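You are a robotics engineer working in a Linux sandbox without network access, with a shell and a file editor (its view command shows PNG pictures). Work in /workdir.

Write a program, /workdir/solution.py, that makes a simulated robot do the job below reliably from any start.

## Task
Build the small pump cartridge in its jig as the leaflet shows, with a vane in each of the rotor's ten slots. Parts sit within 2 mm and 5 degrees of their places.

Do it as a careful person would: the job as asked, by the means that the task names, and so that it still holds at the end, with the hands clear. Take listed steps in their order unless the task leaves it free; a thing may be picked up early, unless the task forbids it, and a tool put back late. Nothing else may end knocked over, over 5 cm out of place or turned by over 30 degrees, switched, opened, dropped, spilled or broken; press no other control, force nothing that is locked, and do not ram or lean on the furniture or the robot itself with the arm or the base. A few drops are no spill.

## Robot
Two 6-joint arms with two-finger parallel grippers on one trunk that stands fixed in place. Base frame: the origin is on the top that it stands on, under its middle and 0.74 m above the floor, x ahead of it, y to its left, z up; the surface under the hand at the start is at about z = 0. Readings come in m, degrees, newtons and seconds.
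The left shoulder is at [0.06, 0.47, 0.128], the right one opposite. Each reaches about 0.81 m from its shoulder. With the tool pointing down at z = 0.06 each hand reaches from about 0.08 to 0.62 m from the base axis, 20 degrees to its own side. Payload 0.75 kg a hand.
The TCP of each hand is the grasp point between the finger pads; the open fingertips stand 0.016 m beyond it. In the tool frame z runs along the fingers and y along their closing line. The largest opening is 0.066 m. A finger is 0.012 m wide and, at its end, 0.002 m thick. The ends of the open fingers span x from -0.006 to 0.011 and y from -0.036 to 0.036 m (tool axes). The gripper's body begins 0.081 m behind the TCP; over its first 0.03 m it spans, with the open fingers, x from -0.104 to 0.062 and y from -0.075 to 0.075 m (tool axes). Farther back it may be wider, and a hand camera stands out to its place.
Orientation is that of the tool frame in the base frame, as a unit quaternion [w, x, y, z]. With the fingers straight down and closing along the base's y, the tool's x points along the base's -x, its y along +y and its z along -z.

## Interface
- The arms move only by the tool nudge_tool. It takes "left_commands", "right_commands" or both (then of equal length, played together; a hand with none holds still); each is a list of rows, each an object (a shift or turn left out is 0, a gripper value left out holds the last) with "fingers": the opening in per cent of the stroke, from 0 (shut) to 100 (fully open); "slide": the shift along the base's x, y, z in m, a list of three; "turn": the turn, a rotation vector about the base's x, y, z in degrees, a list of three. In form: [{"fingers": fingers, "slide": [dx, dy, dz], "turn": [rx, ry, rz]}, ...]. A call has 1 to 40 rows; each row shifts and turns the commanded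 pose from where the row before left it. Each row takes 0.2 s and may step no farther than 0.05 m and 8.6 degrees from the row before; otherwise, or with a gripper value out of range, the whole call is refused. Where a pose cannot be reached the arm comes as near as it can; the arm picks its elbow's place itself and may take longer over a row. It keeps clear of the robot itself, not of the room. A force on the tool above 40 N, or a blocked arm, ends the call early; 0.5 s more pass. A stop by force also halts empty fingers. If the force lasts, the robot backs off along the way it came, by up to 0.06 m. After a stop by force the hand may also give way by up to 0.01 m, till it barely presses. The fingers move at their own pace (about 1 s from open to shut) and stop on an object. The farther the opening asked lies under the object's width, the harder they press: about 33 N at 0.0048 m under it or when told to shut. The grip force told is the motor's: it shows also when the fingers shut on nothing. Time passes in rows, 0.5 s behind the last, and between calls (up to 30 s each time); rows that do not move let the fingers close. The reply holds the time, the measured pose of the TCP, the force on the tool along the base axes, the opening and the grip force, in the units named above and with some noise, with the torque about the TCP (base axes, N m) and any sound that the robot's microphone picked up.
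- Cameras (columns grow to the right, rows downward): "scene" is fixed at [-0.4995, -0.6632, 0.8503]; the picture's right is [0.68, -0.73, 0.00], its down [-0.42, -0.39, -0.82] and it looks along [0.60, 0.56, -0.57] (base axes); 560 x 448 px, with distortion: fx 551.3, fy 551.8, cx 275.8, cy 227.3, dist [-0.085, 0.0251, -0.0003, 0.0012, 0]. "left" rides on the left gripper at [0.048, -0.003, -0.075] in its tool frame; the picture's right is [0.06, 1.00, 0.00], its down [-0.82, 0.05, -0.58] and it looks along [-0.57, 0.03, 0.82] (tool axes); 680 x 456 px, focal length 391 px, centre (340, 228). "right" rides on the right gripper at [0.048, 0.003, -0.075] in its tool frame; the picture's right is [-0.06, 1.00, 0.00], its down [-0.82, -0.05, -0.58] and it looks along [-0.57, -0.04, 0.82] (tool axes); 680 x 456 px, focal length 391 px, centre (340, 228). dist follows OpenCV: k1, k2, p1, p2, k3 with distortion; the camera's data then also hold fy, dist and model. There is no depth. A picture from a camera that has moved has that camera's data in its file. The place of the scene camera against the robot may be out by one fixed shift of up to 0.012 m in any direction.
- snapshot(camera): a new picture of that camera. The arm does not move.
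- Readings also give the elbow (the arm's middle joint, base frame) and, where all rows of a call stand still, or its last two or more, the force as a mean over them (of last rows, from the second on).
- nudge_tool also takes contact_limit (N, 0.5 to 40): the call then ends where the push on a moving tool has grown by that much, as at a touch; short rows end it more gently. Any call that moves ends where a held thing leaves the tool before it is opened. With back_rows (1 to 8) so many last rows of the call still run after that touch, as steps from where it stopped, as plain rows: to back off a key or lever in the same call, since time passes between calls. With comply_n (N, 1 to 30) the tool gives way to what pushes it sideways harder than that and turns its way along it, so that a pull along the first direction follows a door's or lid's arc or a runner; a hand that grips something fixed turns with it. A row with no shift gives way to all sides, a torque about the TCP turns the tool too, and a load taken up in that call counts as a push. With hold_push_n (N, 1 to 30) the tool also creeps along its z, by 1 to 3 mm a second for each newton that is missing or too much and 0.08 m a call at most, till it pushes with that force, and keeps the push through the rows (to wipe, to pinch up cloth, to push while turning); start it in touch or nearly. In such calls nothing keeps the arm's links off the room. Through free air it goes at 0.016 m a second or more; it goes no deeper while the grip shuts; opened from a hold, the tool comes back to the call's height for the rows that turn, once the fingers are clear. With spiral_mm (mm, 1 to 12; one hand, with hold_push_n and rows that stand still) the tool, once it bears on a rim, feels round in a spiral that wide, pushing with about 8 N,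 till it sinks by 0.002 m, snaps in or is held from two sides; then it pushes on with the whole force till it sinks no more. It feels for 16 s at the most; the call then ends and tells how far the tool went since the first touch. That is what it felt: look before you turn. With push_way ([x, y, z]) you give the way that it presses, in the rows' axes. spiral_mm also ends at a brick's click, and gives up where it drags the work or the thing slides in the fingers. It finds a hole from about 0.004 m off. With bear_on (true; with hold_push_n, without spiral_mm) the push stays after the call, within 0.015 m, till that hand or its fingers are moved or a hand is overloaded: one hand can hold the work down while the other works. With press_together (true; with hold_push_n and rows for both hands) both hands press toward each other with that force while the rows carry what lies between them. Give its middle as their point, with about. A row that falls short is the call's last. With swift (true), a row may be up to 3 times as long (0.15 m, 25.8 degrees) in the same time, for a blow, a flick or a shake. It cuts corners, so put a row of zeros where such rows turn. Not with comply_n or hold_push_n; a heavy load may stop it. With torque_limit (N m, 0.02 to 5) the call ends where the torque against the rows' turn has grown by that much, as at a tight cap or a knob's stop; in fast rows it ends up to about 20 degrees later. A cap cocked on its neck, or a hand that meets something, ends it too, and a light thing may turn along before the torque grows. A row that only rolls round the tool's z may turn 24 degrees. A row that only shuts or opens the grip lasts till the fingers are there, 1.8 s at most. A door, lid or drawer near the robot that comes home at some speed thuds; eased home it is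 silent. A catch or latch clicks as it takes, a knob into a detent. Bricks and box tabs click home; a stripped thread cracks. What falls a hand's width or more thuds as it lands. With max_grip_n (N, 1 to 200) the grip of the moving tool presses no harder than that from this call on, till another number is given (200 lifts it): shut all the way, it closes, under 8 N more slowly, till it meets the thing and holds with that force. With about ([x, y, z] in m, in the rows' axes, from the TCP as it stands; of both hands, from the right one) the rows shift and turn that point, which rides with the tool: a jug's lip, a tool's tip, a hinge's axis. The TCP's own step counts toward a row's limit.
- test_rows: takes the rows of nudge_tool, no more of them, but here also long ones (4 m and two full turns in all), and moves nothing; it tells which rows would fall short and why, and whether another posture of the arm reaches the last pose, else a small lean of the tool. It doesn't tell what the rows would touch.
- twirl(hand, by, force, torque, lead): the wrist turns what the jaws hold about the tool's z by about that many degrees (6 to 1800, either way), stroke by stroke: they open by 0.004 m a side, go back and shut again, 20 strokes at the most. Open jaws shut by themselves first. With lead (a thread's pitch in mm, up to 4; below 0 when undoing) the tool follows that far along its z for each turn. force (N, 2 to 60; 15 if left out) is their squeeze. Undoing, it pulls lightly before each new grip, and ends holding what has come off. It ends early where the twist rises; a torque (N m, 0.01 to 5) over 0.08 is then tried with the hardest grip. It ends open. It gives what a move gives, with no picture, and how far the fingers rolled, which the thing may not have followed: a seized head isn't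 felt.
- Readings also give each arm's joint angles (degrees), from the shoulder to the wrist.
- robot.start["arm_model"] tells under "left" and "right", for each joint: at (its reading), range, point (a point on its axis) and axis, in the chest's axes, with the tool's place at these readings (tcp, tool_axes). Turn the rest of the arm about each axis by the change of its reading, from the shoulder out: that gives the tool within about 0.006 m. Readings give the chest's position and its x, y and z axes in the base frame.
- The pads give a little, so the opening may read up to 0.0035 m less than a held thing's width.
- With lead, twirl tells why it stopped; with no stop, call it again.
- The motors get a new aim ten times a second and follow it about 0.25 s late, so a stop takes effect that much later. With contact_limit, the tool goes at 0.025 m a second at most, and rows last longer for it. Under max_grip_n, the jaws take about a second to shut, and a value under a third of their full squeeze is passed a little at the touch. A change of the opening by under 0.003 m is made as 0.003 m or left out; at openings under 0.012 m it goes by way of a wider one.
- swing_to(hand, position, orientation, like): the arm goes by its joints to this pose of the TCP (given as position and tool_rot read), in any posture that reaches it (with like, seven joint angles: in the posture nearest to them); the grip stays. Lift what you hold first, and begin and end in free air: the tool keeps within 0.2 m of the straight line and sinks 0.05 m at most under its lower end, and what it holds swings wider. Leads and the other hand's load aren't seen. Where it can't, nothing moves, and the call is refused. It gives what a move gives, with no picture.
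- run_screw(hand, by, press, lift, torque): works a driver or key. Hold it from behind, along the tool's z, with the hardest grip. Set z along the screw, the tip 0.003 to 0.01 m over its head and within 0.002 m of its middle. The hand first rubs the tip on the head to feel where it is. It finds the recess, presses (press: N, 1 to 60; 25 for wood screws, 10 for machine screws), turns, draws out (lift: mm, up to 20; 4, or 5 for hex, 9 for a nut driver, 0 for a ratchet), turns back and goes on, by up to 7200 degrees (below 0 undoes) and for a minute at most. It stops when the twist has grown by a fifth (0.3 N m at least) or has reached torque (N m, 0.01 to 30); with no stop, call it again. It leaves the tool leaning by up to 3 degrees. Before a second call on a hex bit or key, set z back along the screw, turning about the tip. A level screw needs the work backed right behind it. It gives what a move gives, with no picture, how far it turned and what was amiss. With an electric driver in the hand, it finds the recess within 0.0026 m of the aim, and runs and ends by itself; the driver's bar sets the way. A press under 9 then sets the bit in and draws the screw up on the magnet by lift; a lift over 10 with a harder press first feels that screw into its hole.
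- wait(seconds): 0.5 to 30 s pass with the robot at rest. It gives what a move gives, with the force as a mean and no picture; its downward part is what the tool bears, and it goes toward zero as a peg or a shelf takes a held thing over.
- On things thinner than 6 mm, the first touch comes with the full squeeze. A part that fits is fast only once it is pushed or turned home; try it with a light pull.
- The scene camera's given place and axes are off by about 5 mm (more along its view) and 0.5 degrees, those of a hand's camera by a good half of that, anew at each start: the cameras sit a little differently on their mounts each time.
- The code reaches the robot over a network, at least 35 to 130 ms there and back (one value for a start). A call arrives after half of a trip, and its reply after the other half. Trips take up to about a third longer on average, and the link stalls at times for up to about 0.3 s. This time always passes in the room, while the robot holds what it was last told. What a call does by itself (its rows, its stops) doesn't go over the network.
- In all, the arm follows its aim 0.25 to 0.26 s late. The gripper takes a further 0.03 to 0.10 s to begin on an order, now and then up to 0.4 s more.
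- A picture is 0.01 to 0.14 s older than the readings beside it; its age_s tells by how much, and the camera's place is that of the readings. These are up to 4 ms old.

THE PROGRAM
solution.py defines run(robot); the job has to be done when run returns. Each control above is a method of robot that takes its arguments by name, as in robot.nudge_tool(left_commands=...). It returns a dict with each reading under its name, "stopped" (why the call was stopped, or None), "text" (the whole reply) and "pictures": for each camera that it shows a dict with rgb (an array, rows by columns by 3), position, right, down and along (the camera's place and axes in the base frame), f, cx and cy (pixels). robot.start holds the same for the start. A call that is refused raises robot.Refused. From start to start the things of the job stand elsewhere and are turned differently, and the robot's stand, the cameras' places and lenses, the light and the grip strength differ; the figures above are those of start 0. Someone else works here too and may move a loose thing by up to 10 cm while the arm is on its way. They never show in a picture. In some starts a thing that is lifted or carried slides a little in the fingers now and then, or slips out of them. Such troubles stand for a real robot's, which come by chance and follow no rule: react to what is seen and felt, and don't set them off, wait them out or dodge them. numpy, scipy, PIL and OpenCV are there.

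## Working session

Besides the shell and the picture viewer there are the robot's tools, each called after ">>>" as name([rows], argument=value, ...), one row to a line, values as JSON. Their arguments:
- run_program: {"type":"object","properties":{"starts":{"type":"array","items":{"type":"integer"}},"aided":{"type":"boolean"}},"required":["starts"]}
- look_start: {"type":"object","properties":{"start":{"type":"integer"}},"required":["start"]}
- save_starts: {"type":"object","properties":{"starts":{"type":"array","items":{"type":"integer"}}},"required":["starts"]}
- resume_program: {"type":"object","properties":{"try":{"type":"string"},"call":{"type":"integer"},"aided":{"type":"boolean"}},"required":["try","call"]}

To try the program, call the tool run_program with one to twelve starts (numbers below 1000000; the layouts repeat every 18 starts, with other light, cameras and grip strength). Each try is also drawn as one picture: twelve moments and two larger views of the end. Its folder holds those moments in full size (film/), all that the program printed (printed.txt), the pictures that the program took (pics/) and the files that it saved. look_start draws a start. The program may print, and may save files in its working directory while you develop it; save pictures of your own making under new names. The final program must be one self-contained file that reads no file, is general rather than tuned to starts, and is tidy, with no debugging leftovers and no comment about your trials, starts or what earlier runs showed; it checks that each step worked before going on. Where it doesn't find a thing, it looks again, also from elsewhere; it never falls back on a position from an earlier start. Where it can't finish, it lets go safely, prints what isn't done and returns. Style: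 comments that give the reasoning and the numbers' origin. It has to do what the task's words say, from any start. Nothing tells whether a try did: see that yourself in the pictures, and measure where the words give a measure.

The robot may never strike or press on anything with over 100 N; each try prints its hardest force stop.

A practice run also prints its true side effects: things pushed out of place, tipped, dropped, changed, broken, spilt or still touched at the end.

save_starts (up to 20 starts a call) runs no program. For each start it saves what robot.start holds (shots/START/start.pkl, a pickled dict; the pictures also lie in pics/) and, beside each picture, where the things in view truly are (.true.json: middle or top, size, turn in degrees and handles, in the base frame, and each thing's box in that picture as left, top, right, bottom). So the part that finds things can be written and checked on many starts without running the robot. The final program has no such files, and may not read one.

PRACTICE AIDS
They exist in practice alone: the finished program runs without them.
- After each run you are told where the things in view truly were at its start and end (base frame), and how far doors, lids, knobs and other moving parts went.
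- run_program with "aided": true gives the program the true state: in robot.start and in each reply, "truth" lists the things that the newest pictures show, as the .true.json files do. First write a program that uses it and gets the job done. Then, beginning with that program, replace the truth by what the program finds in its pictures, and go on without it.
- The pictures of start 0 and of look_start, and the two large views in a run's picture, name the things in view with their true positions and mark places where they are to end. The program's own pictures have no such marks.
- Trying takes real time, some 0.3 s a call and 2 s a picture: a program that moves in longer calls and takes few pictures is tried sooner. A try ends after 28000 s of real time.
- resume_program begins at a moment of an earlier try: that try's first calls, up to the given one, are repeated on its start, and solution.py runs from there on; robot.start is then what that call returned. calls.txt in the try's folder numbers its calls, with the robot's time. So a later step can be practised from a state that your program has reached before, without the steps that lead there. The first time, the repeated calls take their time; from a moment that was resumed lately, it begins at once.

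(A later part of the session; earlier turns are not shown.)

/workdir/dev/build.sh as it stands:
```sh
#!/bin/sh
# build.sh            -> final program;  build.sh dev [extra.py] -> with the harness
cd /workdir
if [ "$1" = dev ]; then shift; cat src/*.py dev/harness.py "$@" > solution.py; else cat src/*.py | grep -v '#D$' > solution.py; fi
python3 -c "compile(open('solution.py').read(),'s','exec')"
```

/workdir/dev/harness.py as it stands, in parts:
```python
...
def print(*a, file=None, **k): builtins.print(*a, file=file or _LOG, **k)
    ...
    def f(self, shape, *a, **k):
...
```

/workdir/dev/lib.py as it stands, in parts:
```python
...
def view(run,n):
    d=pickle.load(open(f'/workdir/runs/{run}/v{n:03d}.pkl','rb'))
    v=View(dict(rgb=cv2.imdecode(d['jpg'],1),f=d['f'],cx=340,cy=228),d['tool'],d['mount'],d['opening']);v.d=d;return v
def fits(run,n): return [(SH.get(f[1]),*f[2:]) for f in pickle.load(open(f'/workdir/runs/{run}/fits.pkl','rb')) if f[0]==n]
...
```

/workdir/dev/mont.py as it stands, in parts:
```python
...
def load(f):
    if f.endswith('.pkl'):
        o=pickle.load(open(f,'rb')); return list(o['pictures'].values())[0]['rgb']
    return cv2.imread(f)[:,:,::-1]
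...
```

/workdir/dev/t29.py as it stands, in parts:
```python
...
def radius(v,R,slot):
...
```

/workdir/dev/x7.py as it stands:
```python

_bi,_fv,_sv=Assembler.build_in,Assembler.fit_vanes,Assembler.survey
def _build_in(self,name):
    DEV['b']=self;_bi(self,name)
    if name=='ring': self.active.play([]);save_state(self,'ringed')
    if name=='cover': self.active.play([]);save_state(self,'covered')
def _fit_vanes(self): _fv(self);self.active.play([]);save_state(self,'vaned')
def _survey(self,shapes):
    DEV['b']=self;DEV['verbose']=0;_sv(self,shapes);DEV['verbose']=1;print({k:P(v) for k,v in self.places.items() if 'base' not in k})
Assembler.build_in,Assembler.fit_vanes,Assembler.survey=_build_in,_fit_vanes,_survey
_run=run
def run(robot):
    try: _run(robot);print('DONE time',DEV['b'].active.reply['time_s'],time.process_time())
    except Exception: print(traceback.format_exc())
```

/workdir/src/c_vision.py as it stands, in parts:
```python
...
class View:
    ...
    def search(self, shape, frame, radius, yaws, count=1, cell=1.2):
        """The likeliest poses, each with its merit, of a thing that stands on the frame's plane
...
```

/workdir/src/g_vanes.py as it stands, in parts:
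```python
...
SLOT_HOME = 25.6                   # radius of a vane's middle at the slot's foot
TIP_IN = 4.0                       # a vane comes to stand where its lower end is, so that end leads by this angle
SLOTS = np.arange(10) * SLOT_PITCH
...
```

```bash
cd /workdir; for s in 150 151 153 149; do echo == $s; grep -h '^turned\|^VANE\|^TRIM\|^held\|  sink' runs/047_start$s/log.txt | awk '/^VANE/{n++} n>=10' | cut -c1-170 | head -14; done; grep -h '!!' runs/047_start152/log.txt | cut -c1-200 | head -14;  grep -h '!!' runs/047_start153/log.txt runs/047_start149/log.txt| cut -c1-200
```

```text
== 150
VANE Move(cost=np.float64(22.35820267457373), number=0, side=180, lean=-22, slot=np.float64(324.0), facing=180, turn=np.float64(40.1769386953284)) 266
held 0 [ 0.    0.1   0.    0.12  0.   -0.21]
  sink 8.0 8.0 (271.9 17.9 98.8) [1.9 3.1 3.1]
  sink 3.3 1.0 (271.7 17.9 94.1) [1.8 2.3 3.8]
  sink 1.2 -2.3 (271.4 17.8 92.0) [1.1 4.5 2.9]
  sink 1.0 -3.5 (271.3 17.8 91.8) [1.  1.5 3.3]
  sink -0.8 -4.5 (271.3 18.0 90.0) [0.9 1.4 4.2]
turned [-1.21  1.93 -1.26  1.56  0.23 -0.17] [ -7.3 -10.4   0. ]
  sink -4.3 -4.3 (291.1 21.8 89.1) [ -7.3 -10.4   0. ]
turned [-0.61  0.36 -1.69  2.02  0.53 -0.9 ] [ -7.5 -11.8   0.6]
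TRIM True 2.0
turned [ 0.34  0.5  -0.24 -0.01 -0.08  0.39] [-4.8 -7.6  0.5]
TRIM True -0.8
held [ 0.34  0.71  0.74 -0.71  0.32 -0.11]
== 151
VANE Move(cost=np.float64(52.89630995824768), number=9, side=180, lean=-34, slot=np.float64(324.0), facing=180, turn=np.float64(8.163871708700924)) 262
held 0 [-0.    0.21 -0.    0.14 -0.   -0.07]
  sink 9.8 8.9 (268.1 117.5 97.9) [0.1 0.6 3.4]
  sink 4.3 2.8 (268.0 117.5 92.4) [0.  0.8 3.2]
  sink -0.7 -1.5 (267.8 116.9 87.4) [-0.4 -0.2  2.2]
turned [-0.34  1.84 -4.46  0.36 -0.14  0.48] [ 0.9  5.4 -0.6]
  sink -7.5 -7.5 (271.1 115.7 83.3) [ 0.9  5.4 -0.6]
turned [ 0.49  0.7  -2.45  0.56  0.21 -0.32] [ -6.5 -13.4  -1.4]
TRIM True 0.9
held [-0.06 -0.82  0.18 -1.26  0.06  0.57]
held [ 0.02  0.03 -0.03  0.    0.07  0.13]
held [-0.03 -0.25  0.05 -0.4   0.08  0.43]
  sink 1.7 1.7 (258.2 143.4 96.8) [-2.2  2.7 13.9]
  sink 1.6 0.0 (258.3 143.3 96.8) [-3.   3.7 16.4]
== 153
VANE Move(cost=np.float64(21.563341248537736), number=2, side=180, lean=-34, slot=np.float64(324.0), facing=180, turn=np.float64(12.109574273829907)) 258
held 0 [ 0.   -0.02  0.   -0.12  0.    0.08]
  sink 10.8 10.1 (260.5 122.5 98.2) [ 0.4 -1.7  2.4]
  sink 2.6 3.8 (260.4 122.0 90.0) [-2.3 -6.7  1. ]
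  sink 2.1 1.2 (260.6 122.7 89.5) [0.4 1.  2.5]
  sink -1.3 -0.9 (260.3 122.0 86.1) [-0.3 -1.8  2.9]
turned [ 0.07  0.56 -1.01 -0.12 -0.33 -0.5 ] [ 0.   3.1 -2.2]
  sink -4.0 -4.0 (265.3 121.3 86.0) [ 0.   3.1 -2.2]
turned [ 1.77 -1.03  2.48 -0.25 -0.58  0.32] [ -6.4 -13.2  -0.6]
TRIM True -0.4
held [-0.12 -0.09 -0.21 -0.68  0.03 -0.18]
held [ 0.02  0.06  0.    0.14 -0.09  0.06]
held [-0.23  0.41  0.08  0.72  0.64 -0.32]
  sink 0.2 0.2 (265.1 149.9 99.1) [ 3.5 -1.6  3.2]
== 149
VANE Move(cost=np.float64(50.31694614503137), number=9, side=180, lean=-28, slot=np.float64(324.0), facing=180, turn=np.float64(13.466131283114976)) 257
held 0 [0.   0.1  0.   0.19 0.   0.16]
  sink 13.5 10.6 (258.3 118.7 104.2) [1.1 2.8 3.4]
  sink 9.8 6.5 (258.1 118.7 100.4) [0.4 3.4 4.6]
  sink 6.8 2.8 (258.0 118.7 97.4) [0.3 4.  3.9]
  sink 3.0 -0.2 (257.9 118.7 93.6) [1.8 6.8 3. ]
  sink 0.2 -3.2 (258.0 118.6 90.9) [2.1 7.7 4.2]
turned [-1.94  2.54 -1.41  0.68  0.39  0.55] [ 4.6 10.3  2.8]
  sink -4.5 -4.5 (263.1 116.7 88.9) [ 4.6 10.3  2.8]
turned [ 1.11  0.7   1.76  0.62  0.07 -0.05] [ -6.9 -15.7  -2.6]
TRIM True 2.6
turned [0.05 0.03 0.06 0.22 0.09 0.19] [ -8.1 -17.3  -0.9]
TRIM True -0.4
held [-0.36  0.12  0.46 -0.32 -0.19 -0.05]
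 !! t179.4 left row 9 (row 9: the arm would meet the robot's body; short by 0.009 m and 0.0 degrees) {} (143.9 373.9 107.5)
 !! t180.2 left row 1 (row 1: the arm would meet the robot's body; short by 0.008 m and 0.0 degrees) {} (144.4 373.5 104.2)
 !! t181.0 left row 1 (row 1: the arm would meet the robot's body; short by 0.004 m and 1.0 degrees) {} (144.4 373.6 104.0)
 !! t182.7 left row 1 (row 1: the arm would meet the robot's body; short by 0.004 m and 1.0 degrees) {} (144.2 373.7 103.7)
 !! t183.5 left row 1 (row 1: the arm would meet the robot's body; short by 0.004 m and 1.0 degrees) {} (143.8 373.7 103.8)
 !! t184.3 left row 1 (row 1: the arm would meet the robot's body; short by 0.004 m and 1.0 degrees) {} (143.7 373.7 103.7)
 !! t185.1 left row 1 (row 1: the arm would meet the robot's body; short by 0.004 m and 1.0 degrees) {} (143.7 373.8 103.6)
 !! t185.9 left row 1 (row 1: the arm would meet the robot's body; short by 0.005 m and 1.0 degrees) {} (143.7 373.9 103.5)
 !! t186.7 left row 1 (row 1: the arm would meet the robot's body; short by 0.004 m and 1.0 degrees) {} (143.6 373.9 103.4)
 !! t187.5 left row 1 (row 1: the arm would meet the robot's body; short by 0.004 m and 1.0 degrees) {} (143.6 374.0 103.3)
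 !! t188.3 left row 1 (row 1: the arm would meet the robot's body; short by 0.004 m and 1.0 degrees) {} (143.6 374.2 103.0)
 !! t189.1 left row 1 (row 1: the arm would meet the robot's body; short by 0.004 m and 1.0 degrees) {} (143.6 374.2 102.9)
 !! t189.9 left row 1 (row 1: the arm would meet the robot's body; short by 0.004 m and 1.0 degrees) {} (143.6 374.3 102.9)
 !! t491.0 right row 18 (row 18: joint 5 at its end (1 is at the shoulder); short by 0.011 m and 4.0 degrees) {} (319.0 -93.4 170.1)
 !! t563.3 right row 24 (row 24: joint 5 at its end (1 is at the shoulder); short by 0.004 m and 4.0 degrees) {} (257.6 -43.8 145.5)
 !! t622.9 right row 18 (row 18: joint 5 at its end (1 is at the shoulder); short by 0.009 m and 4.0 degrees) {} (308.1 -69.2 149.8)
 !! t677.7 right row 17 (row 17: joint 5 at its end (1 is at the shoulder); short by 0.011 m and 5.0 degrees) {} (294.0 -30.5 169.9)
 !! t798.1 right row 20 (row 20: joint 5 at its end (1 is at the shoulder); short by 0.004 m and 2.0 degrees) {} (284.2 -31.8 134.2)
 !! t362.7 right row 19 (row 19: joint 5 at its end (1 is at the shoulder); short by 0.008 m and 3.0 degrees) {} (306.9 -88.4 169.2)
```

```bash
cd /workdir/dev; python3 t29.py '047_start151' '047_start153' 047_start150; cat t28.py
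```

```text
047_start150
 41  -54 25.8                                               lean=-22 [-0.    0.14 -0.3   1.63  0.33 -0.3 ] [ -7.7 -10.6   0.3]
 44  -57 26.0 26.5                                          lean=-22 [ 0.09  1.12 -0.34  1.63  0.14 -0.42] [ -5.2 -10.7  -1.8]
 47  -53 26.2 26.2 26.3                                     lean=-22 [-0.79  0.05 -1.3   2.03  0.2  -0.62] [-1.  -3.9  2.6]
 50  -56 26.6 27.0 26.3   -                                 lean=-22 [-0.88  1.64 -1.69  1.5  -0.29 -0.3 ] [-3.2 -7.   1.4]
 53  -54   -  26.9 26.5 26.4 26.4                           lean=-22 [-0.59 -0.11 -0.55  1.74  0.27 -0.34] [-1.5 -5.2  0.9]
 56  -54 27.0   -    -  27.1 26.9 26.1                      lean=-22 [ 0.37 -0.75 -0.76  1.58  0.29 -0.46] [ -7.9 -12.5   0.3]
 59  -53   -  27.4   -    -  27.0 26.0 26.1                 lean=-22 [-1.14 -0.53 -0.9   1.16  0.59 -0.27] [ -7.7 -13.5   0.5]
 62  -55 27.9   -  25.7   -  25.9 26.1 26.1 26.2            lean=-22 [ 0.6   0.68 -2.98  1.62  0.06 -0.46] [ -6.1 -10.3  -1.9]
 65  -58 26.9   -    -  26.2   -    -  26.3 26.2   -        lean=-22 [-0.81  1.91 -2.18  1.88  0.62 -0.53] [-3.2 -6.9  2.6]
 70  -52 26.2 26.7 26.2   -  26.8   -    -  27.0 26.6 27.4  lean=-22 [ 0.34  0.5  -0.24 -0.01 -0.08  0.39] [-4.8 -7.6  0.5]
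 71  -51 26.3 26.5 26.3 26.3 26.6 26.9 26.8 26.8 26.7 27.5  
 72  -51 26.5 26.8 26.4 26.5 26.8 26.9 26.8 26.6 26.5 27.6  
047_start151
 35  -64 25.9                                               lean=-41 [ 0.96 -0.48 -2.25  0.99  0.23 -0.7 ] [-4.5 -9.7  2.1]
 38  -65 26.1 26.5                                          lean=-41 [ 0.2   0.93 -0.77  1.02  0.74 -0.13] [ -6.9 -13.7   0.4]
 41  -64 26.4 26.7 25.8                                     lean=-41 [-0.38  0.19 -2.57  1.23  0.59 -0.2 ] [ -5.3 -12.5   1.5]
 46  -63 26.3 26.4 26.2 26.1                                lean=-41 [-0.46  0.71 -1.85  1.37  0.27 -0.37] [ -7.6 -15.7   2.3]
 50  -61 28.7 28.0 26.4 26.5 25.6                           lean=-41 [ 0.07 -0.2  -2.45  1.25  0.51 -0.4 ] [ -8.4 -15.2   1.6]
 53  -64 25.6 25.6 28.1 26.3 25.9 26.4                      lean=-41 [ 0.2   0.37 -1.22  1.41  0.6  -0.39] [ -7.1 -13.6  -0.3]
 56  -62 28.3 28.9 29.4 28.5 26.5 26.6 26.1                 lean=-41 [-0.64  0.   -2.84  1.41  0.61 -0.44] [ -9.  -17.6   1.5]
 60  -64 28.4 28.0 26.2 25.6 27.9 26.2 26.4 26.0            lean=-41 [-0.86  0.16 -1.81  1.5   0.62 -0.39] [ -7.9 -15.6   2.1]
 64  -62 26.7 26.9 26.4 26.5 26.6 26.4 26.7 26.4 27.2       lean=-41 [-1.25 -0.4  -2.44  1.24  0.89 -0.36] [ -8.8 -17.    0. ]
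 69  -91 26.9 26.5 26.4 26.0 25.5 25.5 26.5 26.3 27.1   -   lean=-34 [ 0.49  0.7  -2.45  0.56  0.21 -0.32] [ -6.5 -13.4  -1.4]
 70  -91 26.9 26.4 26.4 26.7 27.3 26.7 26.4 26.2 26.9 28.8  
 71  -91 26.9 26.2 26.6 26.0 25.8 25.8 26.3 26.3 27.1 28.9  
047_start153
 41  -63   -                                                lean=-41 [-0.14 -1.36  1.15 -0.13  0.2  -0.4 ] [ -5.8 -13.    1.1]
 44  -62 26.3 26.6                                          lean=-41 [-0.65 -1.47 -2.34 -0.13 -0.14 -0.19] [ -6.8 -14.3   0. ]
 47  -66 26.2 26.6 25.5                                     lean=-41 [ 0.41 -1.42 -1.69 -0.11 -0.24 -0.37] [ -7.1 -12.2   0.4]
 52  -65 26.5 26.5 25.9 26.0                                lean=-41 [ 0.32 -2.09 -2.67 -0.82  0.05 -0.08] [ -7.7 -13.8   3.5]
 56  -65 26.1 27.8 26.2 26.3 25.7                           lean=-41 [ 0.6  -0.59 -2.93 -0.23 -0.59 -0.26] [ -7.9 -13.5   3.3]
 59  -65 25.4 25.5 27.6 26.2 26.0 25.4                      lean=-41 [ 0.29 -0.48 -1.63  0.1   0.13 -0.1 ] [ -7.3 -14.7   1.2]
 62  -63 28.3 25.4 25.4 25.6 26.1 26.0 26.9                 lean=-34 [ 0.42 -1.46 -0.53 -0.49 -0.81 -0.03] [ -7.1 -15.    0.5]
 65  -67 28.0   -  25.3   -  25.5 25.9 26.7 25.5            lean=-34 [ 0.26 -1.17 -2.73 -0.24 -0.69 -0.23] [ -7.2 -15.5   0.8]
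 68  -65 26.9 27.9 27.9 25.2   -  25.6 26.2 25.8   -        lean=-34 [ 1.26 -0.38  0.3   0.2  -0.83 -0.21] [ -7.5 -14.4   0.3]
 82  -91 26.7 26.5 26.7 26.6 26.7 26.5 26.3 25.9 25.7 27.3  lean=-34 [ 1.77 -1.03  2.48 -0.25 -0.58  0.32] [ -6.4 -13.2  -0.6]
 83  -90 26.6 26.2 26.2 26.0 26.1 26.4 26.6 26.1 26.0 27.4  
 84  -90 26.8 26.2 26.1 25.5 25.4 25.9 26.3 26.1 26.0 27.5  
 85  -90 26.8 26.9 26.2 25.4 25.6 25.7 26.2 26.2 26.1 27.6  
"""vane radii from the last count_slots views"""
from lib import *
import re,glob
ims=[]
for d in sorted(sum((glob.glob('/workdir/runs/%03d_start*'%int(r)) for r in sys.argv[1:]),[])):
    run=d.split('/')[-1];L=open(d+'/log.txt').read().split('\n')
    if 'EMPTY 0' not in L: continue
    i=L.index('EMPTY 0');ns=sorted({int(m[1]) for l in L[:i] for m in [re.match(r' v(\d+) fit rotor',l)] if m})[-2:]
    res=[]
    for n in ns:
        v=view(run,n);F=fits(run,n);R=max([f for f in F if f[0] is ROTOR],key=lambda f:f[2])[1];J=[f for f in F if f[0] is JIG][-1][1]
        x,y=np.meshgrid(np.arange(-38,38,.25),np.arange(38,-38,-.25))
        fr=R@level((0,0,0),-yaw_of(inv(J)@R))
        im=np.clip(v.colours(v.project(apply(fr,np.dstack([x,y,x*0+34]))),v.rgb),0,255).astype(np.uint8)[:,:,::-1].copy()
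        if n==ns[0]:
            cv2.putText(im,run[-3:],(4,16),0,.6,(255,0,255),2);ims.append(im)
mont([i[:,:,::-1] for i in ims],4,'/workdir/pics/m1.png')
```

```bash
cd /workdir/dev; cat > t31.py <<'E'
"""radius of each vane right after release and one view later"""
from t29 import *
rows=[]
for d in sorted(sum((glob.glob('/workdir/runs/%s'%r) for r in sys.argv[1:]),[])):
    run=d.split('/')[-1];L=open(d+'/log.txt').read().split('\n')
    AF=pickle.load(open(d+'/fits.pkl','rb'))
    cur=None;n=None;out=[];prev=None;T=[]
    for l in L:
        if l.startswith('VANE'): cur=float(re.search(r'slot=(?:np.float64\()?(-?[\d.]+)',l)[1]);turn=float(re.search(r'turn=(?:np.float64\()?(-?[\d.]+)',l)[1]);lean=int(re.search(r'lean=(-?\d+)',l)[1]);T=[]
        if l.startswith('turned'): T.append([float(x) for x in re.findall(r'-?\d+\.?\d*',l)])
        m=re.match(r' v(\d+) fit rotor',l)
        if m: n=int(m[1])
        if l.startswith('   slot') and cur is not None and len(T)>1:
            v=view(run,n);R=max([f for f in AF if f[0]==n and f[1]=='rotor'],key=lambda f:f[3])[2]
            r=radius(v,R,cur);out.append(r or np.nan);rows.append([r or np.nan,turn,lean,*T[0],*T[1]]);cur=None
    print(run[-3:],' '.join('%.1f'%x for x in out))
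A=np.array(rows);A=A[~np.isnan(A[:,0])]
print(len(A),'mean %.2f sd %.2f'%(A[:,0].mean(),A[:,0].std()),'>27.5: %d >28: %d'%((A[:,0]>27.5).sum(),(A[:,0]>28).sum()))
np.set_printoptions(linewidth=200,suppress=True,precision=1)
print(A[A[:,0]>27.3])
E
python3 t31.py '041_*' '042_*' | tail -25; python3 t31.py '047_*'
```

```text
127 25.6 26.6 25.7 nan nan nan 27.8 25.5 27.7 26.1
128 25.9 26.0 25.8 26.5 28.1 27.3 26.6 26.9 nan 25.8
129 28.5 26.0 28.3 nan 25.9 nan nan 29.1 nan 26.1
130 27.7 26.4 26.4 nan 28.7 26.3 27.3 28.1 nan 26.1
131 27.2 26.8 26.8 nan 26.9 26.9 26.3 nan nan 25.6
132 26.3 26.0 28.0 nan 25.9 28.2 26.5 27.6 nan 26.2
133 28.9 nan 29.7 28.9 26.1 27.9 nan 26.5 nan 27.3
134 25.9 25.5 nan 26.3 25.5 26.1 27.8 nan 26.5 26.6
135 26.0 26.2 nan 25.7 27.6 25.9 25.6 nan 25.5 27.2
136 26.1 27.7 nan 27.0 25.8 26.4 26.0 nan 27.0 28.8
137 26.1 25.7 27.1 27.2 26.7 26.8 28.2 26.6 28.3 nan
138 26.1 28.4 26.6 nan 25.8 25.9 26.8 25.4 26.6 26.4
139 26.5 27.1 27.3 nan 26.5 27.7 27.1 27.6 nan 26.5
140 26.5 27.7 26.8 nan 27.4 25.7 27.8 27.1 nan 25.9
141 27.7 27.7 27.1 nan 27.9 27.4 26.6 27.7 nan 25.8
142 25.6 nan 26.7 nan 26.1 25.7 25.7 27.7 nan 26.2
143 27.8 26.7 26.7 28.3 26.1 27.0 28.0 nan 27.2 26.0
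190 mean 26.82 sd 0.92 >27.5: 52 >28: 25
[[ 28.5  36.8 -41.  ...  -8.3 -19.8   1. ]
 [ 27.9  37.8 -22.  ...  -5.1 -13.    0.5]
 [ 27.9  37.6 -22.  ...  -5.7 -11.4  -0.7]
 ...
 [ 27.8 -35.4 -15.  ...  -4.7 -12.3  -1.6]
 [ 28.3 -37.6  -8.  ...  -4.9 -14.2  -0.9]
 [ 28.  -36.1  -8.  ...  -4.7 -10.6  -1.4]]
144 25.6 26.2 25.5 nan 27.6 26.1 27.5 26.6 nan 26.5
145 26.0 25.7 nan 26.1 nan 25.8 26.2 nan 26.5 26.2
146 25.5 26.4 26.6 nan 26.3 26.5 26.5 27.7 nan 27.3
147 26.1 nan nan nan nan 26.1 26.5 27.7 27.2 26.3
148 26.4 25.5 nan 26.0 26.4 25.8 26.0 nan 26.1 25.5
149 25.4 26.8 26.3 27.1 25.6 nan 25.7 26.9 nan 26.5
150 25.8 26.5 26.3 nan 26.4 26.1 26.1 26.2 nan 27.4
151 25.9 26.5 25.8 26.1 25.6 26.4 26.1 26.0 27.2 nan
152 27.8 25.6 26.4 nan 25.7 26.3 26.3 25.6 nan 26.2
153 nan 26.6 25.5 26.0 25.7 25.4 26.9 25.5 nan 27.3
154 26.3 26.3 nan 25.5 26.3 25.5 26.9 nan 25.7 26.9
155 26.1 26.4 25.9 nan 25.8 26.4 27.1 28.5 27.3 26.1
95 mean 26.31 sd 0.62 >27.5: 6 >28: 1
[[ 27.6  37.3 -22.   -1.    1.7  -0.5   1.8   0.4  -0.   -7.5  -9.8  -1.3  -0.8   1.1  -0.7   1.8   0.4  -0.1  -4.1  -9.7   0.6]
 [ 27.5  37.7 -22.   -0.9   1.4  -1.    1.6   0.1   0.3  -5.5  -9.2  -1.4  -0.2  -0.5  -1.5   1.6   0.6  -0.4  -2.9  -6.9   2.8]
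 [ 27.7  36.1 -15.    0.2   0.9   2.1  -0.1  -0.6  -0.1   5.6  -4.5  -0.7   1.4   0.6   1.5  -0.1  -0.4   0.3  -2.9   8.2   0.1]
 [ 27.3  37.3 -22.    1.1   1.4   4.1   0.1  -1.1  -0.2   4.9  -4.7  -2.2   1.1   1.1  -0.3   0.2  -0.5  -0.1  -4.7  11.9   3.6]
 [ 27.7  31.4 -34.    0.4  -0.3   3.8  -0.7  -0.4   0.1   4.6  -0.2  -1.1   0.8  -1.5   4.   -0.7  -0.5  -0.5  -2.4   8.    0.1]
 [ 27.4  40.2 -22.   -1.2   1.9  -1.3   1.6   0.2  -0.2  -7.3 -10.4   0.   -0.6   0.4  -1.7   2.    0.5  -0.9  -7.5 -11.8   0.6]
 [ 27.8  36.3 -22.    0.6  -1.5   1.5   1.   -3.1   0.3  -7.2 -12.9  -3.    0.9  -2.2   1.5   0.7  -3.2  -0.8   5.7   3.2  -0.9]
 [ 27.3  12.1 -34.    0.1   0.6  -1.   -0.1  -0.3  -0.5   0.    3.1  -2.2   1.8  -1.    2.5  -0.2  -0.6   0.3  -6.4 -13.2  -0.6]
 [ 28.5  38.5  -8.    2.    2.7   1.3   4.   -2.   -0.9   1.6  -1.1  -1.2   3.4   2.3   1.    4.   -2.   -0.2  -6.2  10.5   0.8]
 [ 27.3  39.6 -22.    4.3   3.8   0.9   4.8  -1.6   0.1   1.1  -0.9  -0.6   4.4   3.8   0.9   4.6  -1.7  -0.3   0.9  -1.1  -2.2]]
```

```bash
cd /workdir; cp -r src old/src_047; sed -i 's/^TIP_IN = 4.0 /TIP_IN = 6.0 /' src/g_vanes.py; grep -n TIP_IN src/g_vanes.py; sh dev/build.sh dev dev/x7.py
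```

```text
11:TIP_IN = 6.0                       # a vane comes to stand where its lower end is, so that end leads by this angle
185:        end = in_slot(jig, there + turn, SLOT_HOME, STACK_TOP - 10, facing, TIP_IN) @ vane_grasp(lean)
283:        start, end = (0, aim_radius(move.slot + self.turned), 0), (move.turn, SLOT_HOME, TIP_IN)
291:        arm.creep(twist_to(arm.pose, tool_at(move.turn, SLOT_HOME - 2, TIP_IN)) * [1, 1, 0, 0, 0, 1], step=1.5)
```

>>> run_program(starts=[156,157,158,159,160,161,162,163,164,165,166,167])

```text
start 156: the program ran to its end; ended at 916 s after 561 calls; force stops 0; side effects: none; picture: runs/048_start156/film.png
truly, at the start (base frame, m): slotted rotor middle [0.263, 0.272, 0.017], turned 156.0 degrees; small cam ring middle [0.093, 0.148, 0.017], turned 167.0 degrees; inlet cover middle [0.387, 0.082, 0.014], turned -99.0 degrees; small vane middle [0.257, -0.024, 0.021], turned -31.0 degrees; small vane middle [0.241, -0.05, 0.021], turned -31.0 degrees; small vane middle [0.226, -0.076, 0.021], turned -31.0 degrees; small vane middle [0.21, -0.101, 0.021], turned -31.0 degrees; small vane middle [0.194, -0.127, 0.021], turned -31.0 degrees; small vane middle [0.289, -0.044, 0.021], turned -31.0 degrees; small vane middle [0.274, -0.07, 0.021], turned -31.0 degrees; small vane middle [0.258, -0.095, 0.021], turned -31.0 degrees; small vane middle [0.242, -0.121, 0.021], turned -31.0 degrees; small vane middle [0.227, -0.147, 0.021], turned -31.0 degrees; outlet plate middle [0.27, 0.15, 0.041], turned -90.0 degrees; vane block middle [0.242, -0.086, 0.008], turned -121.0 degrees; leaflet middle [0.584, 0.142, 0.133], turned -84.0 degrees
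truly, at the end (base frame, m): small cam ring middle [0.27, 0.15, 0.049], turned 92.0 degrees; inlet cover middle [0.27, 0.15, 0.08], turned -88.0 degrees; outlet plate middle [0.27, 0.15, 0.041], turned -88.0 degrees; vane block middle [0.239, -0.089, 0.008], turned -123.0 degrees; box of nitrile gloves middle [0.62, -0.38, 0.033], turned -98.0 degrees; leaflet middle [0.584, 0.142, 0.133], turned -84.0 degrees

start 157: the program ran to its end; ended at 977 s after 553 calls; force stops 0; side effects: none; picture: runs/048_start157/film.png
truly, at the start (base frame, m): slotted rotor middle [0.091, 0.081, 0.017], turned -116.0 degrees; small cam ring middle [0.251, 0.24, 0.017], turned 156.0 degrees; inlet cover middle [0.457, 0.316, 0.014], turned -124.0 degrees; small vane middle [0.242, -0.114, 0.021], turned -1.0 degrees; small vane middle [0.242, -0.144, 0.021], turned -1.0 degrees; small vane middle [0.241, -0.174, 0.021], turned -1.0 degrees; small vane middle [0.241, -0.204, 0.021], turned -1.0 degrees; small vane middle [0.24, -0.234, 0.021], turned -1.0 degrees; small vane middle [0.28, -0.115, 0.021], turned -1.0 degrees; small vane middle [0.28, -0.145, 0.021], turned -1.0 degrees; small vane middle [0.279, -0.175, 0.021], turned -1.0 degrees; small vane middle [0.279, -0.205, 0.021], turned -1.0 degrees; small vane middle [0.278, -0.235, 0.021], turned -1.0 degrees; outlet plate middle [0.27, 0.05, 0.041], turned -90.0 degrees; leaflet middle [0.496, -0.128, 0.133], turned -97.0 degrees; vane block middle [0.26, -0.174, 0.008], turned -91.0 degrees
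truly, at the end (base frame, m): small cam ring middle [0.27, 0.05, 0.049], turned -90.0 degrees; inlet cover middle [0.27, 0.05, 0.08], turned 90.0 degrees; vane block middle [0.263, -0.172, 0.008], turned -90.0 degrees; leaflet middle [0.496, -0.128, 0.133], turned -97.0 degrees; outlet plate middle [0.27, 0.05, 0.041], turned -90.0 degrees; lid middle [0.62, 0.61, 0.153], turned -80.0 degrees; box of nitrile gloves middle [0.62, -0.48, 0.033], turned -98.0 degrees

start 158: the program ran to its end; ended at 935 s after 546 calls; force stops 0; side effects: none; picture: runs/048_start158/film.png
truly, at the start (base frame, m): slotted rotor middle [0.348, 0.165, 0.017], turned -52.0 degrees; small cam ring middle [0.33, 0.306, 0.017], turned -48.0 degrees; inlet cover middle [0.05, 0.153, 0.014], turned 161.0 degrees; small vane middle [0.229, -0.053, 0.021], turned -15.0 degrees; small vane middle [0.221, -0.082, 0.021], turned -15.0 degrees; small vane middle [0.213, -0.111, 0.021], turned -15.0 degrees; small vane middle [0.205, -0.14, 0.021], turned -15.0 degrees; small vane middle [0.197, -0.169, 0.021], turned -15.0 degrees; small vane middle [0.265, -0.063, 0.021], turned -15.0 degrees; small vane middle [0.258, -0.091, 0.021], turned -15.0 degrees; small vane middle [0.25, -0.12, 0.021], turned -15.0 degrees; small vane middle [0.242, -0.149, 0.021], turned -15.0 degrees; small vane middle [0.234, -0.178, 0.021], turned -15.0 degrees; outlet plate middle [0.22, 0.1, 0.041], turned -90.0 degrees; vane block middle [0.231, -0.116, 0.008], turned -105.0 degrees; leaflet middle [0.554, 0.048, 0.133], turned -91.0 degrees
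truly, at the end (base frame, m): small cam ring middle [0.22, 0.1, 0.049], turned -91.0 degrees; inlet cover middle [0.22, 0.1, 0.08], turned -92.0 degrees; vane block middle [0.229, -0.122, 0.008], turned -105.0 degrees; outlet plate middle [0.22, 0.1, 0.041], turned -91.0 degrees; box of nitrile gloves middle [0.57, -0.43, 0.033], turned -98.0 degrees; lid middle [0.57, 0.66, 0.153], turned -80.0 degrees

start 159: the program ran to its end; ended at 981 s after 563 calls; force stops 0; side effects: none; picture: runs/048_start159/film.png
truly, at the start (base frame, m): slotted rotor middle [0.128, 0.049, 0.017], turned 19.0 degrees; small cam ring middle [0.226, 0.189, 0.017], turned 147.0 degrees; inlet cover middle [0.414, 0.302, 0.014], turned -167.0 degrees; small vane middle [0.315, -0.076, 0.021], turned 19.0 degrees; small vane middle [0.325, -0.104, 0.021], turned 19.0 degrees; small vane middle [0.335, -0.133, 0.021], turned 19.0 degrees; small vane middle [0.345, -0.161, 0.021], turned 19.0 degrees; small vane middle [0.355, -0.189, 0.021], turned 19.0 degrees; small vane middle [0.351, -0.063, 0.021], turned 19.0 degrees; small vane middle [0.361, -0.092, 0.021], turned 19.0 degrees; small vane middle [0.371, -0.12, 0.021], turned 19.0 degrees; small vane middle [0.381, -0.148, 0.021], turned 19.0 degrees; small vane middle [0.391, -0.177, 0.021], turned 19.0 degrees; outlet plate middle [0.27, 0.05, 0.041], turned -90.0 degrees; leaflet middle [0.548, -0.064, 0.133], turned -91.0 degrees; vane block middle [0.353, -0.126, 0.008], turned -71.0 degrees
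truly, at the end (base frame, m): small cam ring middle [0.27, 0.05, 0.049], turned 90.0 degrees; inlet cover middle [0.27, 0.05, 0.08], turned 90.0 degrees; vane block middle [0.354, -0.123, 0.008], turned -71.0 degrees; outlet plate middle [0.27, 0.05, 0.041], turned -90.0 degrees; box of nitrile gloves middle [0.62, -0.48, 0.033], turned -98.0 degrees; lid middle [0.62, 0.61, 0.153], turned -80.0 degrees

start 160: the program ran to its end; ended at 1135 s after 629 calls; force stops 0; side effects: none; picture: runs/048_start160/film.png
truly, at the start (base frame, m): slotted rotor middle [0.309, 0.013, 0.017], turned 10.0 degrees; small cam ring middle [0.293, 0.378, 0.017], turned -160.0 degrees; inlet cover middle [0.26, 0.134, 0.014], turned -101.0 degrees; small vane middle [0.054, -0.092, 0.021], turned 6.0 degrees; small vane middle [0.057, -0.122, 0.021], turned 6.0 degrees; small vane middle [0.06, -0.152, 0.021], turned 6.0 degrees; small vane middle [0.063, -0.182, 0.021], turned 6.0 degrees; small vane middle [0.067, -0.211, 0.021], turned 6.0 degrees; small vane middle [0.092, -0.088, 0.021], turned 6.0 degrees; small vane middle [0.095, -0.118, 0.021], turned 6.0 degrees; small vane middle [0.098, -0.148, 0.021], turned 6.0 degrees; small vane middle [0.101, -0.178, 0.021], turned 6.0 degrees; small vane middle [0.104, -0.207, 0.021], turned 6.0 degrees; lid middle [0.52, 0.56, 0.153], turned -80.0 degrees; penetrating oil can middle [0.52, 0.56, 0.081], turned -80.0 degrees; box of nitrile gloves middle [0.52, -0.53, 0.033], turned -98.0 degrees
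truly, at the end (base frame, m): small cam ring middle [0.17, -0.001, 0.049], turned 91.0 degrees; inlet cover middle [0.17, 0.0, 0.08], turned -89.0 degrees; lid middle [0.52, 0.56, 0.153], turned -80.0 degrees; box of nitrile gloves middle [0.52, -0.53, 0.033], turned -98.0 degrees; penetrating oil can middle [0.52, 0.56, 0.081], turned -80.0 degrees; vane block middle [0.08, -0.156, 0.008], turned -84.0 degrees; leaflet middle [0.484, -0.061, 0.133], turned -90.0 degrees

start 161: the program ran to its end; ended at 1043 s after 604 calls; force stops 0; side effects: none; picture: runs/048_start161/film.png
truly, at the start (base frame, m): slotted rotor middle [0.197, 0.288, 0.017], turned 168.0 degrees; small cam ring middle [0.127, 0.077, 0.017], turned 71.0 degrees; inlet cover middle [0.368, 0.197, 0.014], turned -119.0 degrees; outlet plate middle [0.27, 0.05, 0.041], turned -90.0 degrees; leaflet middle [0.551, -0.022, 0.133], turned -87.0 degrees; vane block middle [0.205, -0.136, 0.008], turned -78.0 degrees
truly, at the end (base frame, m): small cam ring middle [0.27, 0.05, 0.049], turned 90.0 degrees; inlet cover middle [0.27, 0.05, 0.08], turned 90.0 degrees; vane block middle [0.207, -0.135, 0.008], turned -77.0 degrees; outlet plate middle [0.27, 0.05, 0.041], turned -90.0 degrees; box of nitrile gloves middle [0.62, -0.48, 0.033], turned -98.0 degrees; lid middle [0.62, 0.61, 0.153], turned -80.0 degrees

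start 162: the program ran to its end; ended at 991 s after 556 calls; force stops 0; side effects: none; picture: runs/048_start162/film.png
truly, at the start (base frame, m): slotted rotor middle [0.333, 0.179, 0.017], turned 109.0 degrees; small cam ring middle [0.122, 0.123, 0.017], turned 135.0 degrees; inlet cover middle [0.39, 0.047, 0.014], turned 22.0 degrees; small vane middle [0.156, -0.067, 0.021], turned 19.0 degrees; small vane middle [0.166, -0.096, 0.021], turned 19.0 degrees; small vane middle [0.175, -0.124, 0.021], turned 19.0 degrees; small vane middle [0.185, -0.152, 0.021], turned 19.0 degrees; small vane middle [0.195, -0.181, 0.021], turned 19.0 degrees; small vane middle [0.192, -0.055, 0.021], turned 19.0 degrees; small vane middle [0.201, -0.083, 0.021], turned 19.0 degrees; small vane middle [0.211, -0.112, 0.021], turned 19.0 degrees; small vane middle [0.221, -0.14, 0.021], turned 19.0 degrees; small vane middle [0.231, -0.168, 0.021], turned 19.0 degrees; outlet plate middle [0.27, 0.05, 0.041], turned -90.0 degrees; leaflet middle [0.573, 0.087, 0.133], turned -91.0 degrees; vane block middle [0.193, -0.118, 0.008], turned -71.0 degrees
truly, at the end (base frame, m): small cam ring middle [0.27, 0.05, 0.049], turned -90.0 degrees; inlet cover middle [0.27, 0.05, 0.08], turned 90.0 degrees; vane block middle [0.197, -0.116, 0.008], turned -71.0 degrees; outlet plate middle [0.27, 0.05, 0.041], turned -90.0 degrees; box of nitrile gloves middle [0.62, -0.48, 0.033], turned -98.0 degrees; lid middle [0.62, 0.61, 0.153], turned -80.0 degrees

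start 163: the program ran to its end; ended at 926 s after 534 calls; force stops 0; side effects: none; picture: runs/048_start163/film.png
truly, at the start (base frame, m): slotted rotor middle [0.461, 0.345, 0.017], turned -161.0 degrees; small cam ring middle [0.206, 0.384, 0.017], turned 45.0 degrees; inlet cover middle [0.397, 0.178, 0.014], turned 62.0 degrees; small vane middle [0.114, 0.05, 0.021], turned -4.0 degrees; small vane middle [0.112, 0.02, 0.021], turned -4.0 degrees; small vane middle [0.11, -0.01, 0.021], turned -4.0 degrees; small vane middle [0.108, -0.04, 0.021], turned -4.0 degrees; small vane middle [0.105, -0.07, 0.021], turned -4.0 degrees; small vane middle [0.152, 0.047, 0.021], turned -4.0 degrees; small vane middle [0.15, 0.017, 0.021], turned -4.0 degrees; small vane middle [0.148, -0.013, 0.021], turned -4.0 degrees; small vane middle [0.146, -0.043, 0.021], turned -4.0 degrees; small vane middle [0.143, -0.073, 0.021], turned -4.0 degrees; outlet plate middle [0.27, 0.05, 0.041], turned -90.0 degrees; leaflet middle [0.605, -0.026, 0.133], turned -91.0 degrees; vane block middle [0.129, -0.011, 0.008], turned -94.0 degrees
truly, at the end (base frame, m): small cam ring middle [0.27, 0.05, 0.049], turned 90.0 degrees; inlet cover middle [0.27, 0.05, 0.08], turned -91.0 degrees; outlet plate middle [0.27, 0.05, 0.041], turned -90.0 degrees; box of nitrile gloves middle [0.62, -0.48, 0.033], turned -98.0 degrees; lid middle [0.62, 0.61, 0.153], turned -80.0 degrees

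start 164: the program ran to its end; ended at 1096 s after 628 calls; force stops 0; side effects: none; picture: runs/048_start164/film.png
truly, at the start (base frame, m): slotted rotor middle [0.063, 0.178, 0.017], turned 92.0 degrees; small cam ring middle [0.438, 0.478, 0.017], turned 107.0 degrees; inlet cover middle [0.279, 0.34, 0.014], turned -89.0 degrees; small vane middle [0.328, 0.045, 0.021], turned -1.0 degrees; small vane middle [0.327, 0.015, 0.021], turned -1.0 degrees; small vane middle [0.327, -0.015, 0.021], turned -1.0 degrees; small vane middle [0.326, -0.045, 0.021], turned -1.0 degrees; small vane middle [0.325, -0.075, 0.021], turned -1.0 degrees; vane block middle [0.308, -0.015, 0.008], turned -91.0 degrees; leaflet middle [0.525, 0.127, 0.133], turned -105.0 degrees
truly, at the end (base frame, m): small cam ring middle [0.27, 0.15, 0.049], turned 90.0 degrees; inlet cover middle [0.27, 0.15, 0.08], turned -91.0 degrees; outlet plate middle [0.27, 0.15, 0.041], turned -90.0 degrees; leaflet middle [0.525, 0.127, 0.133], turned -105.0 degrees; box of nitrile gloves middle [0.62, -0.38, 0.033], turned -98.0 degrees; vane block middle [0.305, -0.013, 0.008], turned -91.0 degrees

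start 165: the program ran to its end; ended at 894 s after 519 calls; force stops 0; side effects: none; picture: runs/048_start165/film.png
truly, at the start (base frame, m): slotted rotor middle [0.201, 0.313, 0.017], turned 138.0 degrees; small cam ring middle [0.318, 0.413, 0.017], turned 97.0 degrees; inlet cover middle [0.349, 0.208, 0.014], turned 50.0 degrees; small vane middle [0.102, 0.045, 0.021], turned 21.0 degrees; small vane middle [0.113, 0.017, 0.021], turned 21.0 degrees; small vane middle [0.135, -0.039, 0.021], turned 21.0 degrees; small vane middle [0.138, 0.059, 0.021], turned 21.0 degrees; vane block middle [0.142, -0.004, 0.008], turned -69.0 degrees; outlet plate middle [0.22, 0.15, 0.041], turned -90.0 degrees; leaflet middle [0.544, 0.085, 0.133], turned -93.0 degrees
truly, at the end (base frame, m): small cam ring middle [0.22, 0.15, 0.049], turned 89.0 degrees; inlet cover middle [0.22, 0.15, 0.08], turned 89.0 degrees; outlet plate middle [0.22, 0.15, 0.041], turned -91.0 degrees; box of nitrile gloves middle [0.57, -0.38, 0.033], turned -98.0 degrees; leaflet middle [0.544, 0.085, 0.133], turned -93.0 degrees

start 166: the program ran to its end; ended at 976 s after 559 calls; force stops 0; side effects: none; picture: runs/048_start166/film.png
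truly, at the start (base frame, m): slotted rotor middle [0.412, -0.072, 0.017], turned -142.0 degrees; small cam ring middle [0.237, 0.174, 0.017], turned 100.0 degrees; inlet cover middle [0.396, 0.193, 0.014], turned -159.0 degrees; small vane middle [0.153, -0.16, 0.021], turned 28.0 degrees; small vane middle [0.167, -0.186, 0.021], turned 28.0 degrees; small vane middle [0.181, -0.213, 0.021], turned 28.0 degrees; small vane middle [0.195, -0.239, 0.021], turned 28.0 degrees; small vane middle [0.209, -0.266, 0.021], turned 28.0 degrees; small vane middle [0.187, -0.142, 0.021], turned 28.0 degrees; small vane middle [0.201, -0.168, 0.021], turned 28.0 degrees; small vane middle [0.215, -0.195, 0.021], turned 28.0 degrees; small vane middle [0.229, -0.221, 0.021], turned 28.0 degrees; small vane middle [0.243, -0.248, 0.021], turned 28.0 degrees; lid middle [0.62, 0.56, 0.153], turned -80.0 degrees; penetrating oil can middle [0.62, 0.56, 0.081], turned -80.0 degrees; vane block middle [0.198, -0.204, 0.008], turned -62.0 degrees
truly, at the end (base frame, m): small cam ring middle [0.27, 0.0, 0.049], turned -90.0 degrees; inlet cover middle [0.27, 0.0, 0.08], turned 90.0 degrees; vane block middle [0.201, -0.205, 0.008], turned -62.0 degrees; box of nitrile gloves middle [0.62, -0.53, 0.033], turned -98.0 degrees; outlet plate middle [0.27, 0.0, 0.041], turned -90.0 degrees

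start 167: the program ran to its end; ended at 1177 s after 700 calls; force stops 0; side effects: none; picture: runs/048_start167/film.png
truly, at the start (base frame, m): slotted rotor middle [0.04, 0.198, 0.017], turned -147.0 degrees; small cam ring middle [0.302, 0.461, 0.017], turned -63.0 degrees; inlet cover middle [0.293, 0.291, 0.014], turned 155.0 degrees; outlet plate middle [0.27, 0.15, 0.041], turned -90.0 degrees; vane block middle [0.245, -0.08, 0.008], turned -67.0 degrees; leaflet middle [0.535, 0.079, 0.133], turned -71.0 degrees; box of nitrile gloves middle [0.62, -0.38, 0.033], turned -98.0 degrees
truly, at the end (base frame, m): small cam ring middle [0.27, 0.15, 0.049], turned -89.0 degrees; inlet cover middle [0.27, 0.15, 0.08], turned 90.0 degrees; outlet plate middle [0.27, 0.15, 0.041], turned -89.0 degrees; vane block middle [0.244, -0.082, 0.008], turned -68.0 degrees; box of nitrile gloves middle [0.62, -0.38, 0.033], turned -98.0 degrees; leaflet middle [0.535, 0.079, 0.133], turned -71.0 degrees
```

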